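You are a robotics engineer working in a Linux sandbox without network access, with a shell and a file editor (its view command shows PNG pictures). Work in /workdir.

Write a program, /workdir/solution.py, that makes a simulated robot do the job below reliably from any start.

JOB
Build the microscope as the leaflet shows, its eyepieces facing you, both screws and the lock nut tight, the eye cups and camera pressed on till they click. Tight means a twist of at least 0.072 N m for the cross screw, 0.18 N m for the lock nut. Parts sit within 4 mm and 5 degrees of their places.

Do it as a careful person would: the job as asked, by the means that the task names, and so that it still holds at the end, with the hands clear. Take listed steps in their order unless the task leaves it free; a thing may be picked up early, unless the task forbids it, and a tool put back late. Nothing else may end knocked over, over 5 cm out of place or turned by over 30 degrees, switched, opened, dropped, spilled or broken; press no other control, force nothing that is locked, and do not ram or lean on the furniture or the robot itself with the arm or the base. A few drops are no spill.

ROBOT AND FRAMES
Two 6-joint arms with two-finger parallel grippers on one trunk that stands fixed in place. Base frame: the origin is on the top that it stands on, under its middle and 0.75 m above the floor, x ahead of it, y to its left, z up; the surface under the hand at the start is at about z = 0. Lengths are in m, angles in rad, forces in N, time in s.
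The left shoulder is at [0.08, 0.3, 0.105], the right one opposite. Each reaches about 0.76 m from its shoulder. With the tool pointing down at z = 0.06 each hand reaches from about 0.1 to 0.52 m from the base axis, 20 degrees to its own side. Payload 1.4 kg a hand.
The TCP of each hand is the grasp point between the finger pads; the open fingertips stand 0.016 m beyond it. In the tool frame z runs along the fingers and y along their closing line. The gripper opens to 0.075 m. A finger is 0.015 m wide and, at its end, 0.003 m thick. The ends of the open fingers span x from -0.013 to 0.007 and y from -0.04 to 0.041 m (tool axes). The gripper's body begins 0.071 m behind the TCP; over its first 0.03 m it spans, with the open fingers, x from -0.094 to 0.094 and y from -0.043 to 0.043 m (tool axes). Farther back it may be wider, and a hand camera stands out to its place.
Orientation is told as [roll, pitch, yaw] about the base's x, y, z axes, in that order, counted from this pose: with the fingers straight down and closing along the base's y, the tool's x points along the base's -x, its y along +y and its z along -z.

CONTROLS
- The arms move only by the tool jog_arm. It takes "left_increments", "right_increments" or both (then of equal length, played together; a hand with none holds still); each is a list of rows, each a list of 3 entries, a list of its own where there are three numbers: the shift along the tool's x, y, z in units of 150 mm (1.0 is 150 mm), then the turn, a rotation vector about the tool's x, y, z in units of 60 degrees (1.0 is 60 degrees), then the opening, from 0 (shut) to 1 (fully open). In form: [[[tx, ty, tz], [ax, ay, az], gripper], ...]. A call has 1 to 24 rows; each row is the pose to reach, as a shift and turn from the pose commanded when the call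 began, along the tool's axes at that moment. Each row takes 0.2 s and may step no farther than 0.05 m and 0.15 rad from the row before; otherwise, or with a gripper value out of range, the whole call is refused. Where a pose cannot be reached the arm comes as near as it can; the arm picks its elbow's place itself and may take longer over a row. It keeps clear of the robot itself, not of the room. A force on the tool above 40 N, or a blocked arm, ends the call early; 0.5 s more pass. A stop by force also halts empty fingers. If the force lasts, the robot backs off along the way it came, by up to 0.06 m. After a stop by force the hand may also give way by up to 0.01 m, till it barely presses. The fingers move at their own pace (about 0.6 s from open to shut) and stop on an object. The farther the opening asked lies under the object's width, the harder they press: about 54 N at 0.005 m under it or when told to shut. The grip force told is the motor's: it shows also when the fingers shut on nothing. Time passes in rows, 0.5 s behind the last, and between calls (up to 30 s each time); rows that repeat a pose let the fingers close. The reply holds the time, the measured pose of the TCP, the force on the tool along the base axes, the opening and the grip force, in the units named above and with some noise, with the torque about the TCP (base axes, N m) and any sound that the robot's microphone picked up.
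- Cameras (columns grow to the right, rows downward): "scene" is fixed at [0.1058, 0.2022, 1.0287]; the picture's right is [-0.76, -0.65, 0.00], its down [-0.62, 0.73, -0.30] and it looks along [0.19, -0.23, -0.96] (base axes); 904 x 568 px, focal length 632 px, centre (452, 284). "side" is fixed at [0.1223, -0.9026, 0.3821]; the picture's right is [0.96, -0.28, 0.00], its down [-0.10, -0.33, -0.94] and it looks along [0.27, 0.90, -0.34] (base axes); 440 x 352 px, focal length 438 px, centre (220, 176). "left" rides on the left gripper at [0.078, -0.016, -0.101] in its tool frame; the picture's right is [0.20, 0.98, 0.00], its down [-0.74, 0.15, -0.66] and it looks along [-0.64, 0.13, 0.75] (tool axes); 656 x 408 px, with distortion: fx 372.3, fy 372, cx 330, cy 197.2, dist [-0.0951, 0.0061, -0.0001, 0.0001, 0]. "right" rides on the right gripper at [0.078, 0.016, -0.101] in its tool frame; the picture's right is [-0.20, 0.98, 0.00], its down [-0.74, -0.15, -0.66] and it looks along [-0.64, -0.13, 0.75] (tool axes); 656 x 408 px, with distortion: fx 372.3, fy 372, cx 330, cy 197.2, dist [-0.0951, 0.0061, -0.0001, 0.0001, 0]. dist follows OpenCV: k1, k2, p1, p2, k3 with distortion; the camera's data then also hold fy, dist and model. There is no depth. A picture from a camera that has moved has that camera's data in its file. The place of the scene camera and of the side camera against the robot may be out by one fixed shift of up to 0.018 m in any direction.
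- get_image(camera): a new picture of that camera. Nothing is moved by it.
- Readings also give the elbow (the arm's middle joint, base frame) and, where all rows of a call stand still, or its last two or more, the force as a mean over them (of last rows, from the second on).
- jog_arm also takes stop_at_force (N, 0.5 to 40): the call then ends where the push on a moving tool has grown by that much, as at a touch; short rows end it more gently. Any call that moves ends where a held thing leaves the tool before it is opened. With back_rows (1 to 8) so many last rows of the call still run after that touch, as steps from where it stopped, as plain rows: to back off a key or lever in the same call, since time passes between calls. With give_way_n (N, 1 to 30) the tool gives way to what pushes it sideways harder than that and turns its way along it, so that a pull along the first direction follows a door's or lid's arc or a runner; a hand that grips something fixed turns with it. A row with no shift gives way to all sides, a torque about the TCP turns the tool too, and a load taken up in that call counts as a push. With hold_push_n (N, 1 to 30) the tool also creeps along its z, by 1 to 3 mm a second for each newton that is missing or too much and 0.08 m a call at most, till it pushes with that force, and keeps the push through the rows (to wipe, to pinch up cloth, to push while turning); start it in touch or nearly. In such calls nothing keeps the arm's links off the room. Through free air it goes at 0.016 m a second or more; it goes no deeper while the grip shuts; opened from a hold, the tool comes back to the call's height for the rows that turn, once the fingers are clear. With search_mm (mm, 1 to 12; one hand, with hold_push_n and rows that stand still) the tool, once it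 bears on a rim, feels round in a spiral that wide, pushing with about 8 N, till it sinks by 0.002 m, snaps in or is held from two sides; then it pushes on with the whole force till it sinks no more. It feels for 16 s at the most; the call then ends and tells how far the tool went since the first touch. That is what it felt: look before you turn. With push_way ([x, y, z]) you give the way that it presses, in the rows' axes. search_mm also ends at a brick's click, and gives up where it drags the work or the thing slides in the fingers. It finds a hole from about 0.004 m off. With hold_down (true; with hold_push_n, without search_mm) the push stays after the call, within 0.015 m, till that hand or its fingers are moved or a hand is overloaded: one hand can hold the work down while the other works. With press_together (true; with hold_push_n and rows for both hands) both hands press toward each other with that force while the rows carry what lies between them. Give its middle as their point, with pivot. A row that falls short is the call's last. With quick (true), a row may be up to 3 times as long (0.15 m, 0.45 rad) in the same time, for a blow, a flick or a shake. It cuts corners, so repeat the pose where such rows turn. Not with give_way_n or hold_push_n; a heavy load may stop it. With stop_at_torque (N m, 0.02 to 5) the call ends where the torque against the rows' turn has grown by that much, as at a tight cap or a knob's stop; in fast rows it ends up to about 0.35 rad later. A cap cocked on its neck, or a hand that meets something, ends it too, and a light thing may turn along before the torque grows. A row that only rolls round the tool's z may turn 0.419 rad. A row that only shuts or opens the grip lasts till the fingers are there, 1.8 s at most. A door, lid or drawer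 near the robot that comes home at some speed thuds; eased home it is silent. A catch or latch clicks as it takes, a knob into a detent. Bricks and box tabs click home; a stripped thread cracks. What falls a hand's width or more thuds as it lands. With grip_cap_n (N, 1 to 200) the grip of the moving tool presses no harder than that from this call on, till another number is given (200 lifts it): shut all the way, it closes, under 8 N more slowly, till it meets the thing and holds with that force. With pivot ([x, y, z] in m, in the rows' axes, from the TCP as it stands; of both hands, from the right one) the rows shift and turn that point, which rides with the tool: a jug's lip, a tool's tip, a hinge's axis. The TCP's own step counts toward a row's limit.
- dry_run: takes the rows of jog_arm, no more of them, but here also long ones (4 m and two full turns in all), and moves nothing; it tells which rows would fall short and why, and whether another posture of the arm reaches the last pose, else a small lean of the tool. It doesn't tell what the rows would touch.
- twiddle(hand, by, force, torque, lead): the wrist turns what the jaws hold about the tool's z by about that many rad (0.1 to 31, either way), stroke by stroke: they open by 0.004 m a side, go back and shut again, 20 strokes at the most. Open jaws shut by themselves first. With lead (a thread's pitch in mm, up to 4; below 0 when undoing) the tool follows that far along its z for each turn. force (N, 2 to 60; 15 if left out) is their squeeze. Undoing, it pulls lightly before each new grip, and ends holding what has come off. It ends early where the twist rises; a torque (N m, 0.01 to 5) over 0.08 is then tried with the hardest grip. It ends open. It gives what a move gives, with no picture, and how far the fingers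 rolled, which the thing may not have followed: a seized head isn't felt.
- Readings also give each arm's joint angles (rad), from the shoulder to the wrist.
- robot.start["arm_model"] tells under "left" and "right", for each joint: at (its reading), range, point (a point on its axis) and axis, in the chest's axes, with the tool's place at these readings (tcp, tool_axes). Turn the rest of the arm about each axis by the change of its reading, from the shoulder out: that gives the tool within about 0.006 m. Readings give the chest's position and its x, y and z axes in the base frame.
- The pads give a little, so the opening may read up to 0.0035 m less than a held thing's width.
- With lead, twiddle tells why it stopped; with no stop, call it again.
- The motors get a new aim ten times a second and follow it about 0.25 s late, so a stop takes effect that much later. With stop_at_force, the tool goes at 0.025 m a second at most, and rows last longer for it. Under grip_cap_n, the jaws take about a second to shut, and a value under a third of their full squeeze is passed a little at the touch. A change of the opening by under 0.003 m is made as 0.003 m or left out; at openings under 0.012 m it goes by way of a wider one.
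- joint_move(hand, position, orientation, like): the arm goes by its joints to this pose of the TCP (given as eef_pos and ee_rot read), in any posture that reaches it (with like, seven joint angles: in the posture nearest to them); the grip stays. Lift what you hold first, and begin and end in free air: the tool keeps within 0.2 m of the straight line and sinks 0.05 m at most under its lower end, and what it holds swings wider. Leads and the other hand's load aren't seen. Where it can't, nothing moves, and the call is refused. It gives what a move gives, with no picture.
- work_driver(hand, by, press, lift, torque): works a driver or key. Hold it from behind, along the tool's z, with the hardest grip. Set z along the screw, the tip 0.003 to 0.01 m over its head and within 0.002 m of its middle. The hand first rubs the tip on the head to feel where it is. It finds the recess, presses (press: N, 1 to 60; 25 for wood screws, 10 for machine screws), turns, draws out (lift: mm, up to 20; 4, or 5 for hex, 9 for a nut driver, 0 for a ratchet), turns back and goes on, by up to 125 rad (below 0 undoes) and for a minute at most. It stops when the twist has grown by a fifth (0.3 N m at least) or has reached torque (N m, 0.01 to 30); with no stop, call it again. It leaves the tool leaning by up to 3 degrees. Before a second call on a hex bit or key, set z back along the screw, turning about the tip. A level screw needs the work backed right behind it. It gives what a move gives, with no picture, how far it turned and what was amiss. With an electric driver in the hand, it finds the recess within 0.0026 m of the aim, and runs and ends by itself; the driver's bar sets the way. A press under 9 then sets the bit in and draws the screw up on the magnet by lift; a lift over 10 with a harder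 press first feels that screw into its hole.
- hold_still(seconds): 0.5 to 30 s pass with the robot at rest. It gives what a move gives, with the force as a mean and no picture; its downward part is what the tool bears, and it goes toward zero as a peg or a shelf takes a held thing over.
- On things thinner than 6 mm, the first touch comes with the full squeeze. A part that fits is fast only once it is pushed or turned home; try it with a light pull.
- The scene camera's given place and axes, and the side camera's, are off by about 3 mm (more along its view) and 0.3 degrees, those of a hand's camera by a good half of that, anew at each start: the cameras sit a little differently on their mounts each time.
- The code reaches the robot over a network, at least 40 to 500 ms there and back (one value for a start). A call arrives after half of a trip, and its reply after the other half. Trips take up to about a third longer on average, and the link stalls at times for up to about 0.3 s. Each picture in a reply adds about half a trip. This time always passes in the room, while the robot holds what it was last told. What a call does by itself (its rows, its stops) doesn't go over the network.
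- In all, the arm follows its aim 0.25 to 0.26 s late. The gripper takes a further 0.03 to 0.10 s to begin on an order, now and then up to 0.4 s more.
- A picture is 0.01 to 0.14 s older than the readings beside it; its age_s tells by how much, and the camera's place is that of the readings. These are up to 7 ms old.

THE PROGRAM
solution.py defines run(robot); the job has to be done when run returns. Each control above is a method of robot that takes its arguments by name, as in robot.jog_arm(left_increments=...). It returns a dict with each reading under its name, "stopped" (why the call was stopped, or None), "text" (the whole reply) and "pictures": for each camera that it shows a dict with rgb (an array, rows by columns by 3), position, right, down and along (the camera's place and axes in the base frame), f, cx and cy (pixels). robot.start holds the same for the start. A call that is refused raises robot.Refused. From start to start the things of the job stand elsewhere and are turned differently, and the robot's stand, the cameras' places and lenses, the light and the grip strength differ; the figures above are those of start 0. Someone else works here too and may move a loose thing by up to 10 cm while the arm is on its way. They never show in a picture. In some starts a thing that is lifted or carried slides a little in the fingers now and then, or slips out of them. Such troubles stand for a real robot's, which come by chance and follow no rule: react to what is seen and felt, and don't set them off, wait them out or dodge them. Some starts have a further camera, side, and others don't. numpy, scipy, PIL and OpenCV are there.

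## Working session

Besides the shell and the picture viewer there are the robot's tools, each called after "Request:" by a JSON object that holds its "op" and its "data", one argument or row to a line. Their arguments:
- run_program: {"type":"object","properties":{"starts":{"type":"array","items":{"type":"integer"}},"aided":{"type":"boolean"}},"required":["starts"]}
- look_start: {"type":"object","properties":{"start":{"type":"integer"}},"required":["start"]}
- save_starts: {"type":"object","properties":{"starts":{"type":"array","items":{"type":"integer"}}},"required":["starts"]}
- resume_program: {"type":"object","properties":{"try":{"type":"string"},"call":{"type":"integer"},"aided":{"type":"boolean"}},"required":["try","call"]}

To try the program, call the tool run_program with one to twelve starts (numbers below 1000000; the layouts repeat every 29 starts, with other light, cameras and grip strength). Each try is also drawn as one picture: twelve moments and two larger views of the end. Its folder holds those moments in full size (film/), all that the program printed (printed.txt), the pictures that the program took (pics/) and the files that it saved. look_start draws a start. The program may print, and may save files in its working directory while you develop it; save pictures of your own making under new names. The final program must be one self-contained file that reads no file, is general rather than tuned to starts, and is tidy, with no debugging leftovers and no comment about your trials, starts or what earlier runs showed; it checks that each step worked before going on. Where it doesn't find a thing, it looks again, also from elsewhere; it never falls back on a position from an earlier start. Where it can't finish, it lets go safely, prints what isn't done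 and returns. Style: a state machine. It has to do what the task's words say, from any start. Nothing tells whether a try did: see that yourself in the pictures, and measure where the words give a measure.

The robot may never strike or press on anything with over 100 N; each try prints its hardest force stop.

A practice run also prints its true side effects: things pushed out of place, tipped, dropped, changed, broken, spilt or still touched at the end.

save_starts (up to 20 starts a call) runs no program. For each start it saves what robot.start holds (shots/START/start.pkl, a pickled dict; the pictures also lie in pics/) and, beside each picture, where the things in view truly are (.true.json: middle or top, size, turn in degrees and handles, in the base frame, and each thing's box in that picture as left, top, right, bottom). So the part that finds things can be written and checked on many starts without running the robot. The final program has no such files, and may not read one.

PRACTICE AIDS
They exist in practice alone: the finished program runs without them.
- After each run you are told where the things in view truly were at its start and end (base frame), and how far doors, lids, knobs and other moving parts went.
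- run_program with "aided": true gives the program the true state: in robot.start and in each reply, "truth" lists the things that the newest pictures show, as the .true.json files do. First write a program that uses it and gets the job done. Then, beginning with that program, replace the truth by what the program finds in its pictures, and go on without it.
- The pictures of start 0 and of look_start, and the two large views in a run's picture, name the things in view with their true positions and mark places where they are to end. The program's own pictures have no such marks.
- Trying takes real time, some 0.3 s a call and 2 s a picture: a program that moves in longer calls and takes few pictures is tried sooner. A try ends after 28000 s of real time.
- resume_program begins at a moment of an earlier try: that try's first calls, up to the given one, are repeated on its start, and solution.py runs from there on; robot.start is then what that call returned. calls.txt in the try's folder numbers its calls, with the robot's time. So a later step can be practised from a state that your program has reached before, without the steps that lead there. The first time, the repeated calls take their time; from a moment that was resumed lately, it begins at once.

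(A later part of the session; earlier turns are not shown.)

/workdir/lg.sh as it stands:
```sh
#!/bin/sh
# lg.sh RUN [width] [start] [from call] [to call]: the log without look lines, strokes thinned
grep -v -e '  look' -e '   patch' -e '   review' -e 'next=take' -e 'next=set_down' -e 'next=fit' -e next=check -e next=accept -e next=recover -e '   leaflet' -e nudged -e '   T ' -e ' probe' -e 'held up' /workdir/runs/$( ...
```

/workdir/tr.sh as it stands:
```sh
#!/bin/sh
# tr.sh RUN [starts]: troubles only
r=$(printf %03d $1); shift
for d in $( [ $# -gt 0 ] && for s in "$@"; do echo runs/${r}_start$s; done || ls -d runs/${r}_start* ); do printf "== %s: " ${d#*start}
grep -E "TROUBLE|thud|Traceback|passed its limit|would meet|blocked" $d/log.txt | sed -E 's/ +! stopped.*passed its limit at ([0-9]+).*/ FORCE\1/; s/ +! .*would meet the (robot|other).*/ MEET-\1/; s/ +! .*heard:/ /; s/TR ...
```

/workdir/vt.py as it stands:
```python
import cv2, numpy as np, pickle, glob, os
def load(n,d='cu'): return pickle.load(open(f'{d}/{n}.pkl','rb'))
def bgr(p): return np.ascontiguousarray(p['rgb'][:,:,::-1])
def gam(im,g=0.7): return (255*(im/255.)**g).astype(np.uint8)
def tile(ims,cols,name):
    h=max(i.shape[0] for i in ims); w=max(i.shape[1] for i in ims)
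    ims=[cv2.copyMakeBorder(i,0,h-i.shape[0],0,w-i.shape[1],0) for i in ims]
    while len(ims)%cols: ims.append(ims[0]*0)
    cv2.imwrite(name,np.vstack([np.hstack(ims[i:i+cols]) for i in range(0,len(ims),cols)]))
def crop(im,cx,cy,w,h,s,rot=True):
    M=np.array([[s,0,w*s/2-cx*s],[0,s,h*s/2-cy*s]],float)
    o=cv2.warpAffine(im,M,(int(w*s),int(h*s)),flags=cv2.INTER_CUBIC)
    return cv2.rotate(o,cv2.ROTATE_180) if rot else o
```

Request:
{"op": "run_program", "data": {
  "starts": [1016,1018,1019,1022,1025,1039,1040,1041,1042,1043,1032,1024],
  "aided": true
}}

```text
start 1016: the program ran to its end; ended at 2274 s after 1407 calls; force stops 0; side effects: none; picture: runs/083_start1016/film.png
truly, at the start (base frame, m): microscope base middle [0.361, -0.376, 0.015], turned -92.0 degrees; stage disc middle [0.166, -0.244, 0.004], turned 85.0 degrees; stage clip middle [0.087, -0.442, 0.009], turned -126.0 degrees; stage clip middle [0.15, -0.45, 0.009], turned 165.0 degrees; upright column middle [0.607, -0.025, 0.089], turned -122.0 degrees; long spacer middle [0.137, -0.125, 0.035], turned 121.0 degrees; ring lamp middle [0.422, -0.201, 0.01], turned 177.0 degrees; short spacer middle [0.478, -0.041, 0.01], turned 79.0 degrees; focus arm middle [0.253, -0.194, 0.025], turned -179.0 degrees; zoom barrel middle [0.471, -0.511, 0.051], turned 90.0 degrees; binocular head middle [0.546, -0.698, 0.031], turned 175.0 degrees; eyepiece middle [0.214, -0.631, 0.022], turned -93.0 degrees; eyepiece middle [0.41, -0.546, 0.022], turned -99.0 degrees; camera tube middle [0.3, -0.55, 0.021], turned 162.0 degrees; cross screw middle [0.517, -0.628, 0.004], turned 10.0 degrees; cross screw middle [0.31, -0.627, 0.004], turned 24.0 degrees
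truly, at the end (base frame, m): microscope base middle [0.361, -0.376, 0.015], turned -92.0 degrees; stage disc middle [0.331, -0.375, 0.022], turned 98.0 degrees; stage clip middle [0.348, -0.409, 0.027], turned 115.0 degrees; stage clip middle [0.35, -0.343, 0.027], turned -120.0 degrees; upright column middle [0.421, -0.379, 0.107], turned 88.0 degrees; long spacer middle [0.421, -0.379, 0.061], turned 88.0 degrees; ring lamp middle [0.362, -0.377, 0.106], turned -92.0 degrees; short spacer middle [0.421, -0.379, 0.126], turned 88.0 degrees; focus arm middle [0.369, -0.377, 0.161], turned -92.0 degrees; zoom barrel middle [0.332, -0.375, 0.159], turned 88.0 degrees; binocular head middle [0.322, -0.375, 0.231], turned -91.0 degrees; eyepiece middle [0.288, -0.344, 0.253], turned -60.0 degrees; eyepiece middle [0.286, -0.405, 0.253], turned 103.0 degrees; camera tube middle [0.346, -0.376, 0.258], turned -170.0 degrees; cross screw middle [0.42, -0.41, 0.02], turned 165.0 degrees; cross screw middle [0.422, -0.346, 0.02], turned 53.0 degrees
The microscope is built.

start 1018: the program ran to its end; ended at 2170 s after 1379 calls; force stops 0; side effects: none; picture: runs/083_start1018/film.png
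truly, at the start (base frame, m): microscope base middle [0.388, -0.411, 0.015], turned -89.0 degrees; stage disc middle [0.17, -0.297, 0.004], turned 13.0 degrees; stage clip middle [0.16, -0.217, 0.009], turned -175.0 degrees; stage clip middle [0.248, -0.411, 0.009], turned -48.0 degrees; upright column middle [0.28, -0.13, 0.089], turned 171.0 degrees; long spacer middle [0.481, -0.148, 0.035], turned 158.0 degrees; ring lamp middle [0.392, -0.19, 0.01], turned 180.0 degrees; short spacer middle [0.307, -0.242, 0.01], turned 119.0 degrees; focus arm middle [0.366, -0.034, 0.025], turned 92.0 degrees; zoom barrel middle [0.451, -0.562, 0.051], turned 102.0 degrees; binocular head middle [0.459, -0.66, 0.031], turned -88.0 degrees; eyepiece middle [0.484, -0.263, 0.022], turned 35.0 degrees; eyepiece middle [0.244, -0.621, 0.022], turned 145.0 degrees; camera tube middle [0.329, -0.602, 0.021], turned 30.0 degrees; cross screw middle [0.377, -0.581, 0.004], turned 171.0 degrees; lock nut middle [0.537, -0.052, 0.009], turned 163.0 degrees
truly, at the end (base frame, m): microscope base middle [0.388, -0.411, 0.015], turned -89.0 degrees; stage disc middle [0.358, -0.411, 0.022], turned 43.0 degrees; stage clip middle [0.376, -0.444, 0.027], turned 118.0 degrees; stage clip middle [0.376, -0.377, 0.027], turned -117.0 degrees; upright column middle [0.449, -0.41, 0.107], turned 91.0 degrees; long spacer middle [0.449, -0.41, 0.061], turned 91.0 degrees; ring lamp middle [0.389, -0.411, 0.106], turned -89.0 degrees; short spacer middle [0.449, -0.41, 0.126], turned 91.0 degrees; focus arm middle [0.396, -0.411, 0.161], turned -89.0 degrees; zoom barrel middle [0.359, -0.411, 0.159], turned 101.0 degrees; binocular head middle [0.349, -0.411, 0.231], turned -90.0 degrees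; eyepiece middle [0.314, -0.442, 0.253], turned 6.0 degrees; eyepiece middle [0.314, -0.38, 0.253], turned 173.0 degrees; camera tube middle [0.374, -0.411, 0.258], turned 60.0 degrees; cross screw middle [0.448, -0.378, 0.021], turned 100.0 degrees; cross screw middle [0.449, -0.442, 0.02], turned -140.0 degrees
The microscope is built.

start 1019: the program ran to its end; ended at 2807 s after 1584 calls; force stops 0; side effects: none; picture: runs/083_start1019/film.png
truly, at the start (base frame, m): microscope base middle [0.365, -0.095, 0.015], turned -91.0 degrees; stage disc middle [0.155, 0.11, 0.004], turned 94.0 degrees; stage clip middle [0.193, 0.0, 0.009], turned -21.0 degrees; stage clip middle [0.145, -0.111, 0.009], turned 16.0 degrees; upright column middle [0.489, 0.126, 0.089], turned 88.0 degrees; long spacer middle [0.64, 0.157, 0.035], turned 70.0 degrees; ring lamp middle [0.372, 0.089, 0.01], turned 176.0 degrees; short spacer middle [0.36, 0.221, 0.01], turned 125.0 degrees; focus arm middle [0.264, 0.225, 0.025], turned 178.0 degrees; zoom barrel middle [0.422, -0.247, 0.051], turned -51.0 degrees; binocular head middle [0.517, -0.391, 0.031], turned -51.0 degrees; eyepiece middle [0.218, -0.065, 0.022], turned 22.0 degrees; eyepiece middle [0.153, -0.228, 0.022], turned 8.0 degrees; camera tube middle [0.362, -0.33, 0.021], turned 101.0 degrees; cross screw middle [0.242, 0.019, 0.004], turned 48.0 degrees; cross screw middle [0.311, -0.277, 0.004], turned 161.0 degrees
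truly, at the end (base frame, m): microscope base middle [0.365, -0.095, 0.015], turned -91.0 degrees; stage disc middle [0.335, -0.095, 0.022], turned 61.0 degrees; stage clip middle [0.354, -0.062, 0.027], turned -119.0 degrees; stage clip middle [0.352, -0.129, 0.027], turned 116.0 degrees; upright column middle [0.426, -0.097, 0.107], turned 89.0 degrees; long spacer middle [0.426, -0.097, 0.061], turned -91.0 degrees; ring lamp middle [0.366, -0.095, 0.106], turned -91.0 degrees; short spacer middle [0.426, -0.097, 0.126], turned 88.0 degrees; focus arm middle [0.373, -0.096, 0.161], turned -91.0 degrees; zoom barrel middle [0.336, -0.095, 0.159], turned -9.0 degrees; binocular head middle [0.326, -0.094, 0.231], turned -90.0 degrees; eyepiece middle [0.291, -0.063, 0.253], turned 34.0 degrees; eyepiece middle [0.291, -0.125, 0.253], turned -63.0 degrees; camera tube middle [0.351, -0.094, 0.258], turned 146.0 degrees; lock nut middle [0.426, -0.097, 0.194], turned -165.0 degrees; eye cup middle [0.276, -0.063, 0.268], turned 56.0 degrees
The microscope is built.

start 1022: the program ran to its end; ended at 3279 s after 1838 calls; force stops 2, the hardest at 45 N; side effects: none; picture: runs/083_start1022/film.png
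truly, at the start (base frame, m): microscope base middle [0.399, -0.287, 0.015], turned -1.0 degrees; stage disc middle [0.187, -0.151, 0.004], turned -175.0 degrees; stage clip middle [0.263, -0.502, 0.009], turned 22.0 degrees; stage clip middle [0.264, -0.57, 0.009], turned 125.0 degrees; upright column middle [0.483, -0.125, 0.089], turned -108.0 degrees; long spacer middle [0.134, -0.029, 0.035], turned 86.0 degrees; ring lamp middle [0.491, 0.08, 0.01], turned -179.0 degrees; short spacer middle [0.625, 0.035, 0.01], turned 115.0 degrees; focus arm middle [0.326, -0.002, 0.025], turned -171.0 degrees; zoom barrel middle [0.483, -0.446, 0.051], turned 100.0 degrees; binocular head middle [0.428, -0.553, 0.031], turned 16.0 degrees; eyepiece middle [0.324, -0.133, 0.022], turned -114.0 degrees; eyepiece middle [0.335, -0.563, 0.022], turned 64.0 degrees; camera tube middle [0.279, -0.443, 0.021], turned 160.0 degrees; cross screw middle [0.217, -0.465, 0.004], turned 21.0 degrees; cross screw middle [0.426, -0.452, 0.004], turned -70.0 degrees
truly, at the end (base frame, m): microscope base middle [0.37, -0.295, 0.015], turned -90.0 degrees; stage disc middle [0.34, -0.295, 0.022], turned 52.0 degrees; stage clip middle [0.358, -0.261, 0.027], turned -118.0 degrees; stage clip middle [0.358, -0.328, 0.027], turned 117.0 degrees; upright column middle [0.43, -0.295, 0.107], turned -90.0 degrees; long spacer middle [0.43, -0.295, 0.061], turned -90.0 degrees; ring lamp middle [0.371, -0.295, 0.106], turned -90.0 degrees; short spacer middle [0.43, -0.295, 0.126], turned 90.0 degrees; focus arm middle [0.378, -0.295, 0.161], turned -90.0 degrees; zoom barrel middle [0.341, -0.295, 0.159], turned 11.0 degrees; binocular head middle [0.33, -0.295, 0.231], turned -89.0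 degrees; eyepiece middle [0.294, -0.265, 0.253], turned -114.0 degrees; eyepiece middle [0.296, -0.326, 0.253], turned 92.0 degrees; camera tube middle [0.353, -0.475, 0.021], turned -71.0 degrees; cross screw middle [0.431, -0.263, 0.02], turned 48.0 degrees; lock nut middle [0.43, -0.295, 0.194], turned 87.0 degrees
Stopped because the right arm does not reach.
Not done: the heading of the binocular head, the camera.

start 1025: the program ran to its end; ended at 2836 s after 1734 calls; force stops 0; side effects: none; picture: runs/083_start1025/film.png
truly, at the start (base frame, m): microscope base middle [0.379, -0.302, 0.015], turned -102.0 degrees; stage disc middle [0.274, -0.125, 0.004], turned -115.0 degrees; stage clip middle [0.258, -0.022, 0.009], turned -4.0 degrees; stage clip middle [0.312, -0.009, 0.009], turned 49.0 degrees; upright column middle [0.492, -0.101, 0.089], turned 89.0 degrees; long spacer middle [0.461, 0.135, 0.035], turned -85.0 degrees; ring lamp middle [0.399, -0.079, 0.01], turned -177.0 degrees; short spacer middle [0.621, -0.029, 0.01], turned -143.0 degrees; focus arm middle [0.146, -0.076, 0.025], turned -171.0 degrees; zoom barrel middle [0.465, -0.477, 0.051], turned 140.0 degrees; binocular head middle [0.551, -0.605, 0.031], turned -117.0 degrees; eyepiece middle [0.23, -0.322, 0.022], turned 8.0 degrees; eyepiece middle [0.388, -0.498, 0.022], turned 157.0 degrees; camera tube middle [0.137, -0.372, 0.021], turned -89.0 degrees; cross screw middle [0.187, -0.369, 0.004], turned -124.0 degrees; cross screw middle [0.335, -0.563, 0.004], turned -13.0 degrees
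truly, at the end (base frame, m): microscope base middle [0.379, -0.302, 0.015], turned -102.0 degrees; stage disc middle [0.35, -0.296, 0.022], turned -143.0 degrees; stage clip middle [0.374, -0.267, 0.027], turned -129.0 degrees; stage clip middle [0.36, -0.332, 0.027], turned 106.0 degrees; upright column middle [0.438, -0.314, 0.107], turned 78.0 degrees; long spacer middle [0.438, -0.314, 0.061], turned -101.0 degrees; ring lamp middle [0.38, -0.302, 0.106], turned -102.0 degrees; short spacer middle [0.438, -0.315, 0.126], turned -102.0 degrees; focus arm middle [0.387, -0.304, 0.161], turned -102.0 degrees; zoom barrel middle [0.351, -0.297, 0.159], turned 40.0 degrees; binocular head middle [0.34, -0.294, 0.231], turned -101.0 degrees; eyepiece middle [0.3, -0.318, 0.253], turned 0.0 degrees; eyepiece middle [0.312, -0.257, 0.253], turned -156.0 degrees; camera tube middle [0.365, -0.299, 0.258], turned -25.0 degrees; cross screw middle [0.444, -0.283, 0.02], turned 87.0 degrees; lock nut middle [0.438, -0.314, 0.194], turned -108.0 degrees
The microscope is built.

start 1039: the program ran to its end; ended at 1433 s after 612 calls; force stops 0; side effects: none; picture: runs/083_start1039/film.png
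truly, at the start (base frame, m): microscope base middle [0.362, -0.19, 0.015], turned -90.0 degrees; stage disc middle [0.227, -0.006, 0.004], turned 163.0 degrees; stage clip middle [0.159, -0.067, 0.009], turned -96.0 degrees; stage clip middle [0.203, -0.192, 0.009], turned -21.0 degrees; upright column middle [0.553, 0.146, 0.089], turned 73.0 degrees; long spacer middle [0.456, 0.027, 0.035], turned -86.0 degrees; ring lamp middle [0.345, -0.013, 0.01], turned 171.0 degrees; short spacer middle [0.144, 0.044, 0.01], turned 62.0 degrees; focus arm middle [0.369, 0.161, 0.025], turned 76.0 degrees; zoom barrel middle [0.458, -0.324, 0.051], turned -73.0 degrees; binocular head middle [0.585, -0.512, 0.031], turned -40.0 degrees; eyepiece middle [0.312, -0.312, 0.022], turned -97.0 degrees; eyepiece middle [0.462, -0.036, 0.022], turned -161.0 degrees; camera tube middle [0.282, -0.364, 0.021], turned -40.0 degrees; cross screw middle [0.381, -0.295, 0.004], turned -57.0 degrees; cross screw middle [0.2, -0.449, 0.004], turned 171.0 degrees
truly, at the end (base frame, m): microscope base middle [0.362, -0.19, 0.015], turned -90.0 degrees; stage disc middle [0.332, -0.19, 0.022], turned 118.0 degrees; stage clip middle [0.349, -0.156, 0.027], turned -118.0 degrees; stage clip middle [0.349, -0.224, 0.027], turned 118.0 degrees; upright column middle [0.422, -0.19, 0.107], turned 90.0 degrees; long spacer middle [0.555, 0.068, 0.035], turned -90.0 degrees; ring lamp middle [0.345, -0.013, 0.01], turned 171.0 degrees; short spacer middle [0.144, 0.044, 0.01], turned 62.0 degrees; focus arm middle [0.369, 0.161, 0.025], turned 76.0 degrees; zoom barrel middle [0.458, -0.324, 0.051], turned -73.0 degrees; binocular head middle [0.585, -0.512, 0.031], turned -40.0 degrees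; eyepiece middle [0.312, -0.312, 0.022], turned -97.0 degrees; eyepiece middle [0.443, 0.037, 0.022], turned -146.0 degrees; camera tube middle [0.282, -0.364, 0.021], turned -40.0 degrees; cross screw middle [0.381, -0.295, 0.004], turned -57.0 degrees; cross screw middle [0.195, -0.111, 0.003], turned -32.0 degrees
Stopped because the screw is not in its place.
Not done: the left screw, the right screw, the long spacer, the ring lamp, the short spacer, the focus arm, the lock nut, the zoom barrel, the binocular head, the left eyepiece, the right eyepiece, the left eye cup, the right eye cup, the camera tube, the camera.

start 1040: the program ran to its end; ended at 2969 s after 1646 calls; force stops 1, the hardest at 44 N; side effects: none; picture: runs/083_start1040/film.png
truly, at the start (base frame, m): microscope base middle [0.356, -0.069, 0.015], turned -94.0 degrees; stage disc middle [0.116, 0.023, 0.004], turned -109.0 degrees; stage clip middle [0.187, 0.112, 0.009], turned 100.0 degrees; stage clip middle [0.331, -0.286, 0.009], turned 16.0 degrees; upright column middle [0.477, 0.075, 0.089], turned -90.0 degrees; long spacer middle [0.224, 0.191, 0.035], turned 131.0 degrees; ring lamp middle [0.392, 0.11, 0.01], turned 180.0 degrees; short spacer middle [0.546, 0.17, 0.01], turned 99.0 degrees; focus arm middle [0.575, 0.286, 0.025], turned 24.0 degrees; zoom barrel middle [0.463, -0.219, 0.051], turned 167.0 degrees; binocular head middle [0.495, -0.375, 0.031], turned -88.0 degrees; eyepiece middle [0.164, -0.157, 0.022], turned 129.0 degrees; eyepiece middle [0.276, -0.195, 0.022], turned -177.0 degrees; camera tube middle [0.291, -0.341, 0.021], turned 109.0 degrees; cross screw middle [0.321, 0.089, 0.004], turned 68.0 degrees; cross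 screw middle [0.149, 0.159, 0.004], turned 155.0 degrees
truly, at the end (base frame, m): microscope base middle [0.357, -0.069, 0.015], turned -95.0 degrees; stage clip middle [0.348, -0.034, 0.027], turned -122.0 degrees; upright column middle [0.417, -0.074, 0.107], turned -95.0 degrees; long spacer middle [0.417, -0.074, 0.061], turned 85.0 degrees; ring lamp middle [0.358, -0.069, 0.106], turned -95.0 degrees; short spacer middle [0.417, -0.074, 0.126], turned 85.0 degrees; focus arm middle [0.365, -0.069, 0.161], turned -95.0 degrees; zoom barrel middle [0.328, -0.067, 0.159], turned 179.0 degrees; binocular head middle [0.318, -0.066, 0.231], turned -94.0 degrees; eyepiece middle [0.281, -0.095, 0.253], turned -29.0 degrees; eyepiece middle [0.285, -0.033, 0.253], turned -124.0 degrees; camera tube middle [0.343, -0.067, 0.258], turned -131.0 degrees; cross screw middle [0.42, -0.042, 0.02], turned 91.0 degrees; lock nut middle [0.417, -0.074, 0.194], turned -129.0 degrees; eye cup middle [0.265, -0.094, 0.268], turned 67.0 degrees; eye cup middle [0.269, -0.032, 0.268], turned 24.0 degrees
The microscope is built.

start 1041: the program ran to its end; ended at 2401 s after 1475 calls; force stops 0; side effects: none; picture: runs/083_start1041/film.png
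truly, at the start (base frame, m): microscope base middle [0.406, -0.078, 0.015], turned -83.0 degrees; stage disc middle [0.165, 0.166, 0.004], turned -124.0 degrees; stage clip middle [0.165, 0.051, 0.009], turned -139.0 degrees; stage clip middle [0.219, 0.009, 0.009], turned 60.0 degrees; upright column middle [0.554, 0.183, 0.089], turned -118.0 degrees; long spacer middle [0.625, 0.282, 0.035], turned 152.0 degrees; ring lamp middle [0.392, 0.11, 0.01], turned 180.0 degrees; short spacer middle [0.454, 0.25, 0.01], turned 87.0 degrees; focus arm middle [0.307, 0.188, 0.025], turned 180.0 degrees; zoom barrel middle [0.473, -0.221, 0.051], turned -93.0 degrees; binocular head middle [0.449, -0.336, 0.031], turned -87.0 degrees; eyepiece middle [0.084, -0.077, 0.022], turned -96.0 degrees; eyepiece middle [0.595, -0.414, 0.022], turned 74.0 degrees; camera tube middle [0.284, -0.225, 0.021], turned 156.0 degrees; cross screw middle [0.156, -0.235, 0.004], turned 127.0 degrees; cross screw middle [0.415, -0.263, 0.004], turned -100.0 degrees
truly, at the end (base frame, m): microscope base middle [0.407, -0.078, 0.015], turned -84.0 degrees; stage disc middle [0.378, -0.081, 0.022], turned 137.0 degrees; stage clip middle [0.391, -0.046, 0.027], turned -112.0 degrees; upright column middle [0.467, -0.072, 0.107], turned -84.0 degrees; long spacer middle [0.467, -0.072, 0.061], turned 96.0 degrees; ring lamp middle [0.408, -0.079, 0.106], turned -84.0 degrees; short spacer middle [0.467, -0.072, 0.126], turned 96.0 degrees; focus arm middle [0.415, -0.078, 0.161], turned -84.0 degrees; zoom barrel middle [0.378, -0.082, 0.159], turned -53.0 degrees; binocular head middle [0.368, -0.083, 0.231], turned -84.0 degrees; eyepiece middle [0.33, -0.055, 0.253], turned -108.0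 degrees; eyepiece middle [0.337, -0.117, 0.253], turned -176.0 degrees; camera tube middle [0.393, -0.08, 0.258], turned -122.0 degrees; cross screw middle [0.464, -0.04, 0.02], turned 43.0 degrees; lock nut middle [0.467, -0.072, 0.194], turned 21.0 degrees; eye cup middle [0.315, -0.057, 0.268], turned -87.0 degrees
The microscope is built.

start 1042: the program ran to its end; ended at 5636 s after 2485 calls; force stops 2, the hardest at 47 N; side effects: none; picture: runs/083_start1042/film.png
truly, at the start (base frame, m): microscope base middle [0.378, -0.268, 0.015], turned -92.0 degrees; stage disc middle [0.174, 0.021, 0.004], turned 128.0 degrees; stage clip middle [0.279, -0.158, 0.009], turned 178.0 degrees; stage clip middle [0.11, -0.449, 0.009], turned -147.0 degrees; upright column middle [0.485, -0.122, 0.089], turned -101.0 degrees; long spacer middle [0.164, -0.184, 0.035], turned 43.0 degrees; ring lamp middle [0.388, -0.041, 0.01], turned -179.0 degrees; short spacer middle [0.654, -0.006, 0.01], turned 88.0 degrees; focus arm middle [0.278, -0.014, 0.025], turned -170.0 degrees; zoom barrel middle [0.468, -0.489, 0.051], turned 94.0 degrees; binocular head middle [0.57, -0.612, 0.031], turned 63.0 degrees; eyepiece middle [0.247, -0.479, 0.022], turned 112.0 degrees; eyepiece middle [0.344, -0.538, 0.022], turned 129.0 degrees; camera tube middle [0.304, -0.418, 0.021], turned -114.0 degrees; cross screw middle [0.241, -0.327, 0.004], turned -168.0 degrees; cross screw middle [0.28, -0.548, 0.004], turned 113.0 degrees
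truly, at the end (base frame, m): microscope base middle [0.378, -0.268, 0.015], turned -92.0 degrees; stage disc middle [0.349, -0.267, 0.022], turned 65.0 degrees; stage clip middle [0.367, -0.234, 0.027], turned -119.0 degrees; stage clip middle [0.365, -0.301, 0.027], turned 114.0 degrees; upright column middle [0.439, -0.271, 0.107], turned -92.0 degrees; long spacer middle [0.164, -0.184, 0.035], turned 43.0 degrees; ring lamp middle [0.376, -0.043, 0.01], turned 168.0 degrees; short spacer middle [0.335, -0.143, 0.01], turned 88.0 degrees; focus arm middle [0.275, -0.016, 0.025], turned -170.0 degrees; zoom barrel middle [0.468, -0.489, 0.051], turned 94.0 degrees; binocular head middle [0.57, -0.612, 0.031], turned 63.0 degrees; eyepiece middle [0.247, -0.479, 0.022], turned 112.0 degrees; eyepiece middle [0.344, -0.538, 0.022], turned 129.0 degrees; camera tube middle [0.304, -0.418, 0.021], turned -114.0 degrees; lock nut middle [0.481, -0.013, 0.009], turned 83.0 degrees; eye cup middle [0.231, -0.256, 0.008], turned -38.0 degrees

start 1043: the program ran to its end; ended at 2374 s after 1516 calls; force stops 0; side effects: none; picture: runs/083_start1043/film.png
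truly, at the start (base frame, m): microscope base middle [0.389, -0.368, 0.015], turned -91.0 degrees; stage disc middle [0.224, -0.288, 0.004], turned -8.0 degrees; stage clip middle [0.137, -0.103, 0.009], turned 29.0 degrees; stage clip middle [0.142, -0.407, 0.009], turned 154.0 degrees; upright column middle [0.481, -0.186, 0.089], turned -83.0 degrees; long spacer middle [0.561, -0.128, 0.035], turned -164.0 degrees; ring lamp middle [0.392, -0.19, 0.01], turned 180.0 degrees; short spacer middle [0.397, -0.041, 0.01], turned 176.0 degrees; focus arm middle [0.307, -0.112, 0.025], turned 180.0 degrees; zoom barrel middle [0.466, -0.515, 0.051], turned -104.0 degrees; binocular head middle [0.613, -0.696, 0.031], turned 79.0 degrees; eyepiece middle [0.428, -0.645, 0.022], turned 177.0 degrees; eyepiece middle [0.08, -0.523, 0.022], turned -90.0 degrees; camera tube middle [0.393, -0.529, 0.021], turned -151.0 degrees; cross screw middle [0.11, -0.569, 0.004], turned 55.0 degrees; lock nut middle [0.139, -0.24, 0.009], turned 79.0 degrees
truly, at the end (base frame, m): microscope base middle [0.389, -0.368, 0.015], turned -91.0 degrees; stage disc middle [0.359, -0.367, 0.022], turned -10.0 degrees; stage clip middle [0.377, -0.334, 0.027], turned -118.0 degrees; stage clip middle [0.375, -0.402, 0.027], turned 118.0 degrees; upright column middle [0.449, -0.37, 0.107], turned 89.0 degrees; long spacer middle [0.449, -0.37, 0.061], turned -91.0 degrees; ring lamp middle [0.39, -0.369, 0.106], turned -91.0 degrees; focus arm middle [0.397, -0.369, 0.161], turned -91.0 degrees; zoom barrel middle [0.36, -0.368, 0.159], turned -91.0 degrees; binocular head middle [0.349, -0.368, 0.231], turned -92.0 degrees; eyepiece middle [0.313, -0.397, 0.253], turned 102.0 degrees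; eyepiece middle [0.316, -0.335, 0.253], turned -23.0 degrees; camera tube middle [0.374, -0.369, 0.258], turned -141.0 degrees; cross screw middle [0.45, -0.338, 0.02], turned 61.0 degrees; lock nut middle [0.449, -0.37, 0.194], turned -145.0 degrees; eye cup middle [0.298, -0.397, 0.268], turned -175.0 degrees
The microscope is built.

start 1032: the program ran to its end; ended at 2841 s after 1879 calls; force stops 0; side effects: none; picture: runs/083_start1032/film.png
truly, at the start (base frame, m): microscope base middle [0.362, -0.49, 0.015], turned -90.0 degrees; stage disc middle [0.196, -0.291, 0.004], turned 1.0 degrees; stage clip middle [0.2, -0.362, 0.009], turned -134.0 degrees; stage clip middle [0.222, -0.464, 0.009], turned -84.0 degrees; upright column middle [0.475, -0.218, 0.089], turned 0.0 degrees; long spacer middle [0.649, -0.213, 0.035], turned -177.0 degrees; ring lamp middle [0.394, -0.325, 0.01], turned -108.0 degrees; short spacer middle [0.517, -0.131, 0.01], turned -118.0 degrees; focus arm middle [0.359, -0.138, 0.025], turned -99.0 degrees; zoom barrel middle [0.478, -0.63, 0.051], turned -84.0 degrees; binocular head middle [0.466, -0.745, 0.031], turned -90.0 degrees; eyepiece middle [0.387, -0.645, 0.022], turned -65.0 degrees; eyepiece middle [0.086, -0.589, 0.022], turned -127.0 degrees; camera tube middle [0.157, -0.62, 0.021], turned -101.0 degrees; cross screw middle [0.296, -0.599, 0.004], turned 142.0 degrees; cross screw middle [0.497, -0.56, 0.004], turned -43.0 degrees
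truly, at the end (base frame, m): microscope base middle [0.363, -0.489, 0.015], turned -89.0 degrees; stage disc middle [0.333, -0.489, 0.022], turned -14.0 degrees; stage clip middle [0.351, -0.523, 0.027], turned 118.0 degrees; stage clip middle [0.35, -0.456, 0.027], turned -117.0 degrees; upright column middle [0.423, -0.488, 0.107], turned -89.0 degrees; long spacer middle [0.423, -0.489, 0.061], turned 91.0 degrees; ring lamp middle [0.364, -0.489, 0.106], turned -89.0 degrees; short spacer middle [0.423, -0.489, 0.126], turned 91.0 degrees; focus arm middle [0.371, -0.489, 0.161], turned -89.0 degrees; zoom barrel middle [0.334, -0.489, 0.159], turned -68.0 degrees; binocular head middle [0.323, -0.489, 0.231], turned -90.0 degrees; eyepiece middle [0.289, -0.52, 0.253], turned 120.0 degrees; eyepiece middle [0.289, -0.458, 0.253], turned -83.0 degrees; camera tube middle [0.348, -0.49, 0.258], turned -58.0 degrees; lock nut middle [0.423, -0.488, 0.194], turned 86.0 degrees; eye cup middle [0.273, -0.52, 0.268], turned -105.0 degrees
The microscope is built.

start 1024: the program ran to its end; ended at 2478 s after 1408 calls; force stops 0; side effects: none; picture: runs/083_start1024/film.png
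truly, at the start (base frame, m): microscope base middle [0.314, -0.09, 0.015], turned -92.0 degrees; stage disc middle [0.121, -0.059, 0.004], turned 124.0 degrees; stage clip middle [0.011, -0.2, 0.009], turned -94.0 degrees; stage clip middle [0.354, -0.218, 0.009], turned 117.0 degrees; upright column middle [0.544, 0.269, 0.089], turned 177.0 degrees; long spacer middle [0.475, 0.174, 0.035], turned 71.0 degrees; ring lamp middle [0.349, 0.152, 0.01], turned -166.0 degrees; short spacer middle [0.359, 0.277, 0.01], turned 104.0 degrees; focus arm middle [0.209, 0.214, 0.025], turned -163.0 degrees; zoom barrel middle [0.418, -0.255, 0.051], turned -95.0 degrees; binocular head middle [0.545, -0.384, 0.031], turned 171.0 degrees; eyepiece middle [0.157, -0.368, 0.022], turned 18.0 degrees; eyepiece middle [0.384, -0.322, 0.022], turned -122.0 degrees; camera tube middle [0.154, -0.155, 0.021], turned -28.0 degrees; cross screw middle [0.209, -0.349, 0.004], turned -177.0 degrees; cross screw middle [0.042, -0.104, 0.004], turned -72.0 degrees
truly, at the end (base frame, m): microscope base middle [0.314, -0.09, 0.015], turned -92.0 degrees; stage disc middle [0.284, -0.088, 0.022], turned 91.0 degrees; stage clip middle [0.3, -0.123, 0.027], turned 115.0 degrees; stage clip middle [0.303, -0.056, 0.027], turned -120.0 degrees; upright column middle [0.374, -0.092, 0.107], turned -92.0 degrees; long spacer middle [0.374, -0.092, 0.061], turned 88.0 degrees; ring lamp middle [0.315, -0.09, 0.106], turned -93.0 degrees; short spacer middle [0.374, -0.092, 0.126], turned 88.0 degrees; focus arm middle [0.322, -0.09, 0.161], turned -93.0 degrees; zoom barrel middle [0.285, -0.088, 0.159], turned -53.0 degrees; binocular head middle [0.274, -0.088, 0.231], turned -93.0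 degrees; eyepiece middle [0.238, -0.117, 0.253], turned 1.0 degrees; eyepiece middle [0.241, -0.056, 0.253], turned -60.0 degrees; camera tube middle [0.299, -0.089, 0.258], turned 30.0 degrees; cross screw middle [0.375, -0.06, 0.02], turned 33.0 degrees; lock nut middle [0.374, -0.092, 0.194], turned -175.0 degrees
The microscope is built.
```

```bash
cd /workdir; W=1100 ./tr.sh 83
```

```text
== 1016: 53 stage disc LOST | 1104 binocular head has moved | 

== 1018: 1124 eye cup LOST | 1139 right arm was stopped on its way | 

== 1019: 212 screw has moved | 634 hand does not come to the long spacer | 1460 camera LOST | 1578 right arm does not reach | 

== 1022: 213 screw has moved | 792 right arm does not reach | 844 ring lamp is not home | 1367 right eyepiece does not go in | 1682 camera is not home | 1813 camera does not go in | 1819 FORCE41 | 1820 camera does not come down on the table | 1825 FORCE45 | 1827 camera does not come down on the table | 1834 right arm does not reach | 

== 1024: 101 MEET-robot | 103 hand does not come to the stage clip | 103 right arm finds no free path | 

== 1025: 282 column has slid in the fingers | 1211 zoom barrel does not go in | 1233 zoom barrel LOST | 1360 right arm does not reach | 1366 eyepiece does not come down on the table | 

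== 1032: 660 hand does not come to the screw | 1007 long spacer has slid in the fingers | 1668 camera tube LOST | 1687 camera tube has moved | 1693 camera tube LOST | 

== 1039: 459 screw LOST | 

== 1040: 837 focus arm LOST | 1402 FORCE44 | 1529 camera tube has slid in the fingers | 1540 camera tube LOST | 

== 1041: 1302 right eye cup is not home | 1342 camera tube LOST | 1355 camera tube has moved | 

== 1042: 65 stage clip LOST | 296 FORCE45 | 313 FORCE47 | 315 column does not go in | 321 column does not come down on the table | 512 column does not go in | 788 fingers shut on nothing where the left screw should be | 1051 screw LOST | 1084 focus arm LOST | 1141 screw LOST | 

== 1043: 293 left screw does not go in | 1243 eye cup LOST | 1400 camera is not home | 
```

```bash
cd /workdir && ./lg.sh 83 170 1039 | awk '/errand left screw/{f=1} f{print}' | head -70
```

```text
430 errand left screw screw False r c0.5 l83.5 w9 h-27 z22 r c0.6 l83.5 w9 h-90 z22 [0.2 -0.204]
442 grip screw 0.0076 [0.2 -0.2 0.3|-0.4 -0.0 0.2]
446 load screw [-1.1 -0.9 -0.6|0.1 -0.2 -1.0]
448 put screw [0.3 0.5 1.2|-0.6 -0.7 -0.2]
452 == left screw next=plan t=990 cpu=133
452 == left screw next=verify t=990 cpu=133
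455 == left screw next=plan t=996 cpu=133
455 == left screw next=fetch t=996 cpu=133
455 swing 32 32
455 errand left screw screw True r c0.7 l51 w9 h-90^ z23 r c3.6 l51 w9 h-60 z23 b1.4 [0.429 -0.154]
459 TROUBLE the screw is not in its place
463 == left screw next=plan t=1016 cpu=138
463 == left screw next=fetch t=1016 cpu=138
463 swing 32 32
463 errand left screw screw True r c0.7 l51 w9 h-92^ z23 r c3.6 l51 w9 h-60 z23 b1.4 [0.429 -0.154]
467 TROUBLE the screw is not in its place
475 == left screw next=plan t=1053 cpu=149
475 == left screw next=fetch t=1053 cpu=149
475 swing 8 24
475 errand left screw long spacer False r c0.5 l51 w36 h-1 z63 r c0.5 l51 w36 h-0 z63 [0.56 0.07]
488 grip long spacer 0.0352 [0.2 0.4 0.0|-0.5 0.2 -0.1]
491 load long spacer [-1.0 0.3 -0.2|0.0 -0.2 -0.1]
492 put long spacer [-0.7 2.9 0.1|0.3 0.0 0.0]
496 == left screw next=plan t=1089 cpu=153
496 == left screw next=fetch t=1089 cpu=153
496 swing 8 24
496 errand left screw eyepiece False r c0.3 l33 w28 h30 z38 r c0.3 l33 w28 h45 z38 [0.45 0.04]
508 grip eyepiece 0.0265 [0.6 -0.6 0.8|0.1 0.1 -0.0]
511 load eyepiece [-0.7 -0.1 -0.9|0.0 -0.3 -0.0]
513 put eyepiece [0.5 -0.9 0.7|-0.2 -0.0 -0.4]
517 == left screw next=plan t=1124 cpu=157
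517 == left screw next=fetch t=1124 cpu=157
517 swing 24 24
517 errand left screw screw False l c0.7 l72 w9 h-93 z17 l c0.8 l72 w9 h30 z17 [0.288 -0.0203]
524 TROUBLE the screw is not in its place
529 == left screw next=plan t=1161 cpu=164
529 == left screw next=fetch t=1161 cpu=164
529 swing 24 24
529 errand left screw screw False l c0.7 l72 w9 h-91 z17 l c0.8 l72 w9 h30 z17 [0.293 -0.0203]
534 TROUBLE the screw is not in its place
539 == left screw next=plan t=1195 cpu=171
539 == left screw next=fetch t=1195 cpu=171
539 swing 24 24
539 errand left screw screw False l c0.7 l72 w9 h-89 z17 l c0.8 l72 w9 h30 z17 [0.298 -0.0203]
544 TROUBLE the screw is not in its place
549 == left screw next=plan t=1228 cpu=178
549 == left screw next=fetch t=1228 cpu=178
549 swing 24 24
549 errand left screw screw False r c0.5 l83.5 w9 h-94 z22 r c0.6 l83.5 w9 h-90 z22 [0.2 -0.194]
553 TROUBLE the screw is not in its place
557 == left screw next=plan t=1251 cpu=185
557 == left screw next=fetch t=1251 cpu=185
557 swing 24 24
557 errand left screw screw False l c0.7 l72 w9 h-91 z17 l c0.8 l72 w9 h30 z17 [0.258 -0.0253]
562 TROUBLE the screw is not in its place
567 == left screw next=plan t=1285 cpu=192
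567 == left screw next=fetch t=1285 cpu=192
567 swing 24 24
567 errand left screw screw False r c0.5 l83.5 w9 h98 z22 r c0.6 l83.5 w9 h-37 z22 [0.308 -0.0297]
571 TROUBLE the screw is not in its place
575 == left screw next=plan t=1308 cpu=199
575 == left screw next=fetch t=1308 cpu=199
575 swing 24 24
575 errand left screw screw False l c0.7 l72 w9 h-91 z17 l c0.8 l72 w9 h30 z17 [0.288 -0.0203]
580 TROUBLE the screw is not in its place
585 == left screw next=plan t=1342 cpu=206
585 == left screw next=fetch t=1342 cpu=206
585 swing 24 24
585 errand left screw screw False l c0.7 l72 w9 h-92 z17 l c0.8 l72 w9 h30 z17 [0.288 -0.0203]
590 TROUBLE the screw is not in its place
```

```bash
cd /workdir && awk '$1>=446 && $1<=545' runs/083_start1039/log.txt | grep -E "review|patch|TROUBLE|errand|look.*screw" | sed -E 's/look.*(screw:[0-9]+\/[0-9.]+).*/look \1/' | cut -c1-130 | head -70; python3 ov.py 83_1039 452 458 459 467 524 534 -k screw -c 0,0,110,110 -s 4 > /dev/null
```

```text
446   look screw:29/0.71
452   look screw:41/0.74
455 errand left screw screw True r c0.7 l51 w9 h-90^ z23 r c3.6 l51 w9 h-60 z23 b1.4 [0.429 -0.154]
459   look screw:36/0.71
459    review screw -0.1462 0
459 TROUBLE the screw is not in its place
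463    patch [41 77] 33.38 0.6702 wooden block 0.00
463    patch [325 113] 11.61 0.6843 screw 1.76 wooden block 0.00
463    patch [255 17] 9.978 0.6141 wooden block 0.00
463    patch [355 13] 9.59 0.6053 wooden block 0.00
463    patch [158 46] 7.438 0.6402 wooden block 0.00
463    patch [332 261] 6.078 0.8349 wooden block 0.00
463    patch [313 234] 4.548 0.8039 wooden block 0.00
463    patch [37 108] 25.72 0.6988 wooden block 0.00
463 errand left screw screw True r c0.7 l51 w9 h-92^ z23 r c3.6 l51 w9 h-60 z23 b1.4 [0.429 -0.154]
467   look screw:37/0.04
467    review screw -0.8326 0
467 TROUBLE the screw is not in its place
471    patch [42 76] 33.35 0.6665 wooden block 0.00
471    patch [256 16] 9.311 0.6113 screw 0.00 wooden block 0.00
471    patch [458 53] 8.535 0.6241 screw 0.00
471    patch [355 11] 7.826 0.602 screw 0.00 wooden block 0.00
471    patch [593 72] 7.805 0.6249 screw 0.00
471    patch [334 262] 6.875 0.8337 wooden block 1.25 screw 0.00
471    patch [159 48] 4.996 0.6396 screw 0.00 wooden block 0.00
471    patch [315 233] 5.068 0.8013 wooden block 0.00
471    patch [299 258] 3.53 0.8321 screw 0.00
471    patch [163 30] 2.501 0.6252 screw 0.00
471    patch [305 247] 2.95 0.8182 screw 0.00
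471    patch [294 274] 2.414 0.8536 screw 0.00
471    patch [332 239] 1.975 0.8061 screw 0.00
471    patch [458 52] 7.379 0.6236 screw 0.00
471    patch [38 109] 25.51 0.6972 wooden block 0.00
471    patch [49 27] 17.97 0.6256 wooden block 0.00 screw 0.00
473   look screw:10/0.82
473    review ring lamp 0.8615 0.9115
473    patch [442 344] 104.7 1.613 ring lamp 0.94
473    patch [283 543] 56.21 1.469 wooden block 0.00
473    patch [612 190] 59.94 1.744 wooden block 0.00
473    patch [342 526] 50.16 1.48 wooden block 0.00
473    patch [404 72] 62.02 1.866 ring lamp 0.00
473    patch [628 161] 57.06 1.771 wooden block 0.00
473    patch [387 538] 46.03 1.472 wooden block 0.00
473    patch [316 533] 40.73 1.476 wooden block 0.00
473    patch [570 217] 30.37 1.719 wooden block 0.00
473    patch [584 298] 28.99 1.649 wooden block 0.00
473    patch [376 460] 19.9 1.526 wooden block 0.00
473    patch [523 281] 20.58 1.664 wooden block 0.00
473    patch [416 551] 15.55 1.463 wooden block 0.00
473    patch [591 219] 18.18 1.718 wooden block 0.00
473    patch [396 448] 13.02 1.534 wooden block 0.00
473    patch [576 255] 14 1.686 wooden block 0.00
473    patch [576 242] 10.18 1.697 wooden block 0.00
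473    patch [611 275] 9.285 1.668 wooden block 0.00
473    patch [459 415] 8.671 1.557 wooden block 0.00
473    patch [543 259] 9.215 1.682 wooden block 0.00
473    patch [314 196] 9.386 1.743 wooden block 0.00
473    patch [496 285] 8.629 1.661 wooden block 0.00
473    patch [458 471] 7.585 1.517 wooden block 0.00
473    patch [517 264] 6.503 1.679 wooden block 0.00
473    patch [465 175] 5.28 1.76 wooden block 0.00
473    patch [498 294] 4.96 1.653 wooden block 0.00
473    patch [631 320] 4.89 1.63 wooden block 0.00
473    patch [472 174] 4.315 1.762 wooden block 0.00
473    patch [607 175] 52.04 1.758 wooden block 0.00
473    patch [624 150] 51.46 1.782 wooden block 0.00
473    patch [627 238] 26.76 1.699 wooden block 0.00
473    patch [585 298] 25.86 1.649 wooden block 0.00
473    patch [394 74] 55.16 1.864 ring lamp 0.00
473    patch [343 535] 42.67 1.474 wooden block 0.00Traceback (most recent call last):
  File "/workdir/ov.py", line 16, in <module>
    t=min((t for t in vis if kn in t.kind.name),key=lambda t:norm(apply(back@t.T,t.shape.centre))); uv=v.picture.project(apply(back@t.T,t.shape.centre)); W,H_=(c or [0,0,160,160])[2:]
ValueError: min() iterable argument is empty
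```

View /workdir/v/a.png

```text
The path /workdir/v/a.png does not exist. Please provide a valid path.
```

```bash
cd /workdir && python3 ov.py 83_1039 452 459 463 467 524 534 -s 1 | cut -c1-200
```

```text
452 base:198/0.76 cup:194/0.73 lamp:153/0.25 eyepi:92/0.79 disc:80/0.48 clip:70/0.83 space:51/0.89 screw:41/0.74 nut:13/0.94
  nudged screw 0.5332 0.7142 [0.1 -1.0 0.4|-0.1 -0.0 0.0]
459 base:190/0.77 cup:177/0.82 disc:106/0.63 clip:82/0.81 lamp:64/0.01 screw:36/0.71 clip:25/0.63
463 base:241/0.81 cup:129/0.81 colum:111/0.83 eyepi:91/0.72 clip:74/0.82 disc:58/0.90 tube:37/0.31 barre:29/0.73 cup:27/0.88
467 base:198/0.76 cup:175/0.84 disc:109/0.68 clip:82/0.81 lamp:39/0.00 screw:37/0.04 clip:23/0.70
524 base:252/0.88 cup:173/0.81 barre:173/0.93 colum:109/0.79 disc:83/0.92 clip:76/0.89 clip:45/0.91 screw:34/0.90 head:7/0.43
534 base:249/0.89 cup:172/0.81 colum:158/0.81 barre:141/0.91 disc:77/0.95 clip:73/0.90 clip:43/0.91 screw:34/0.90
```

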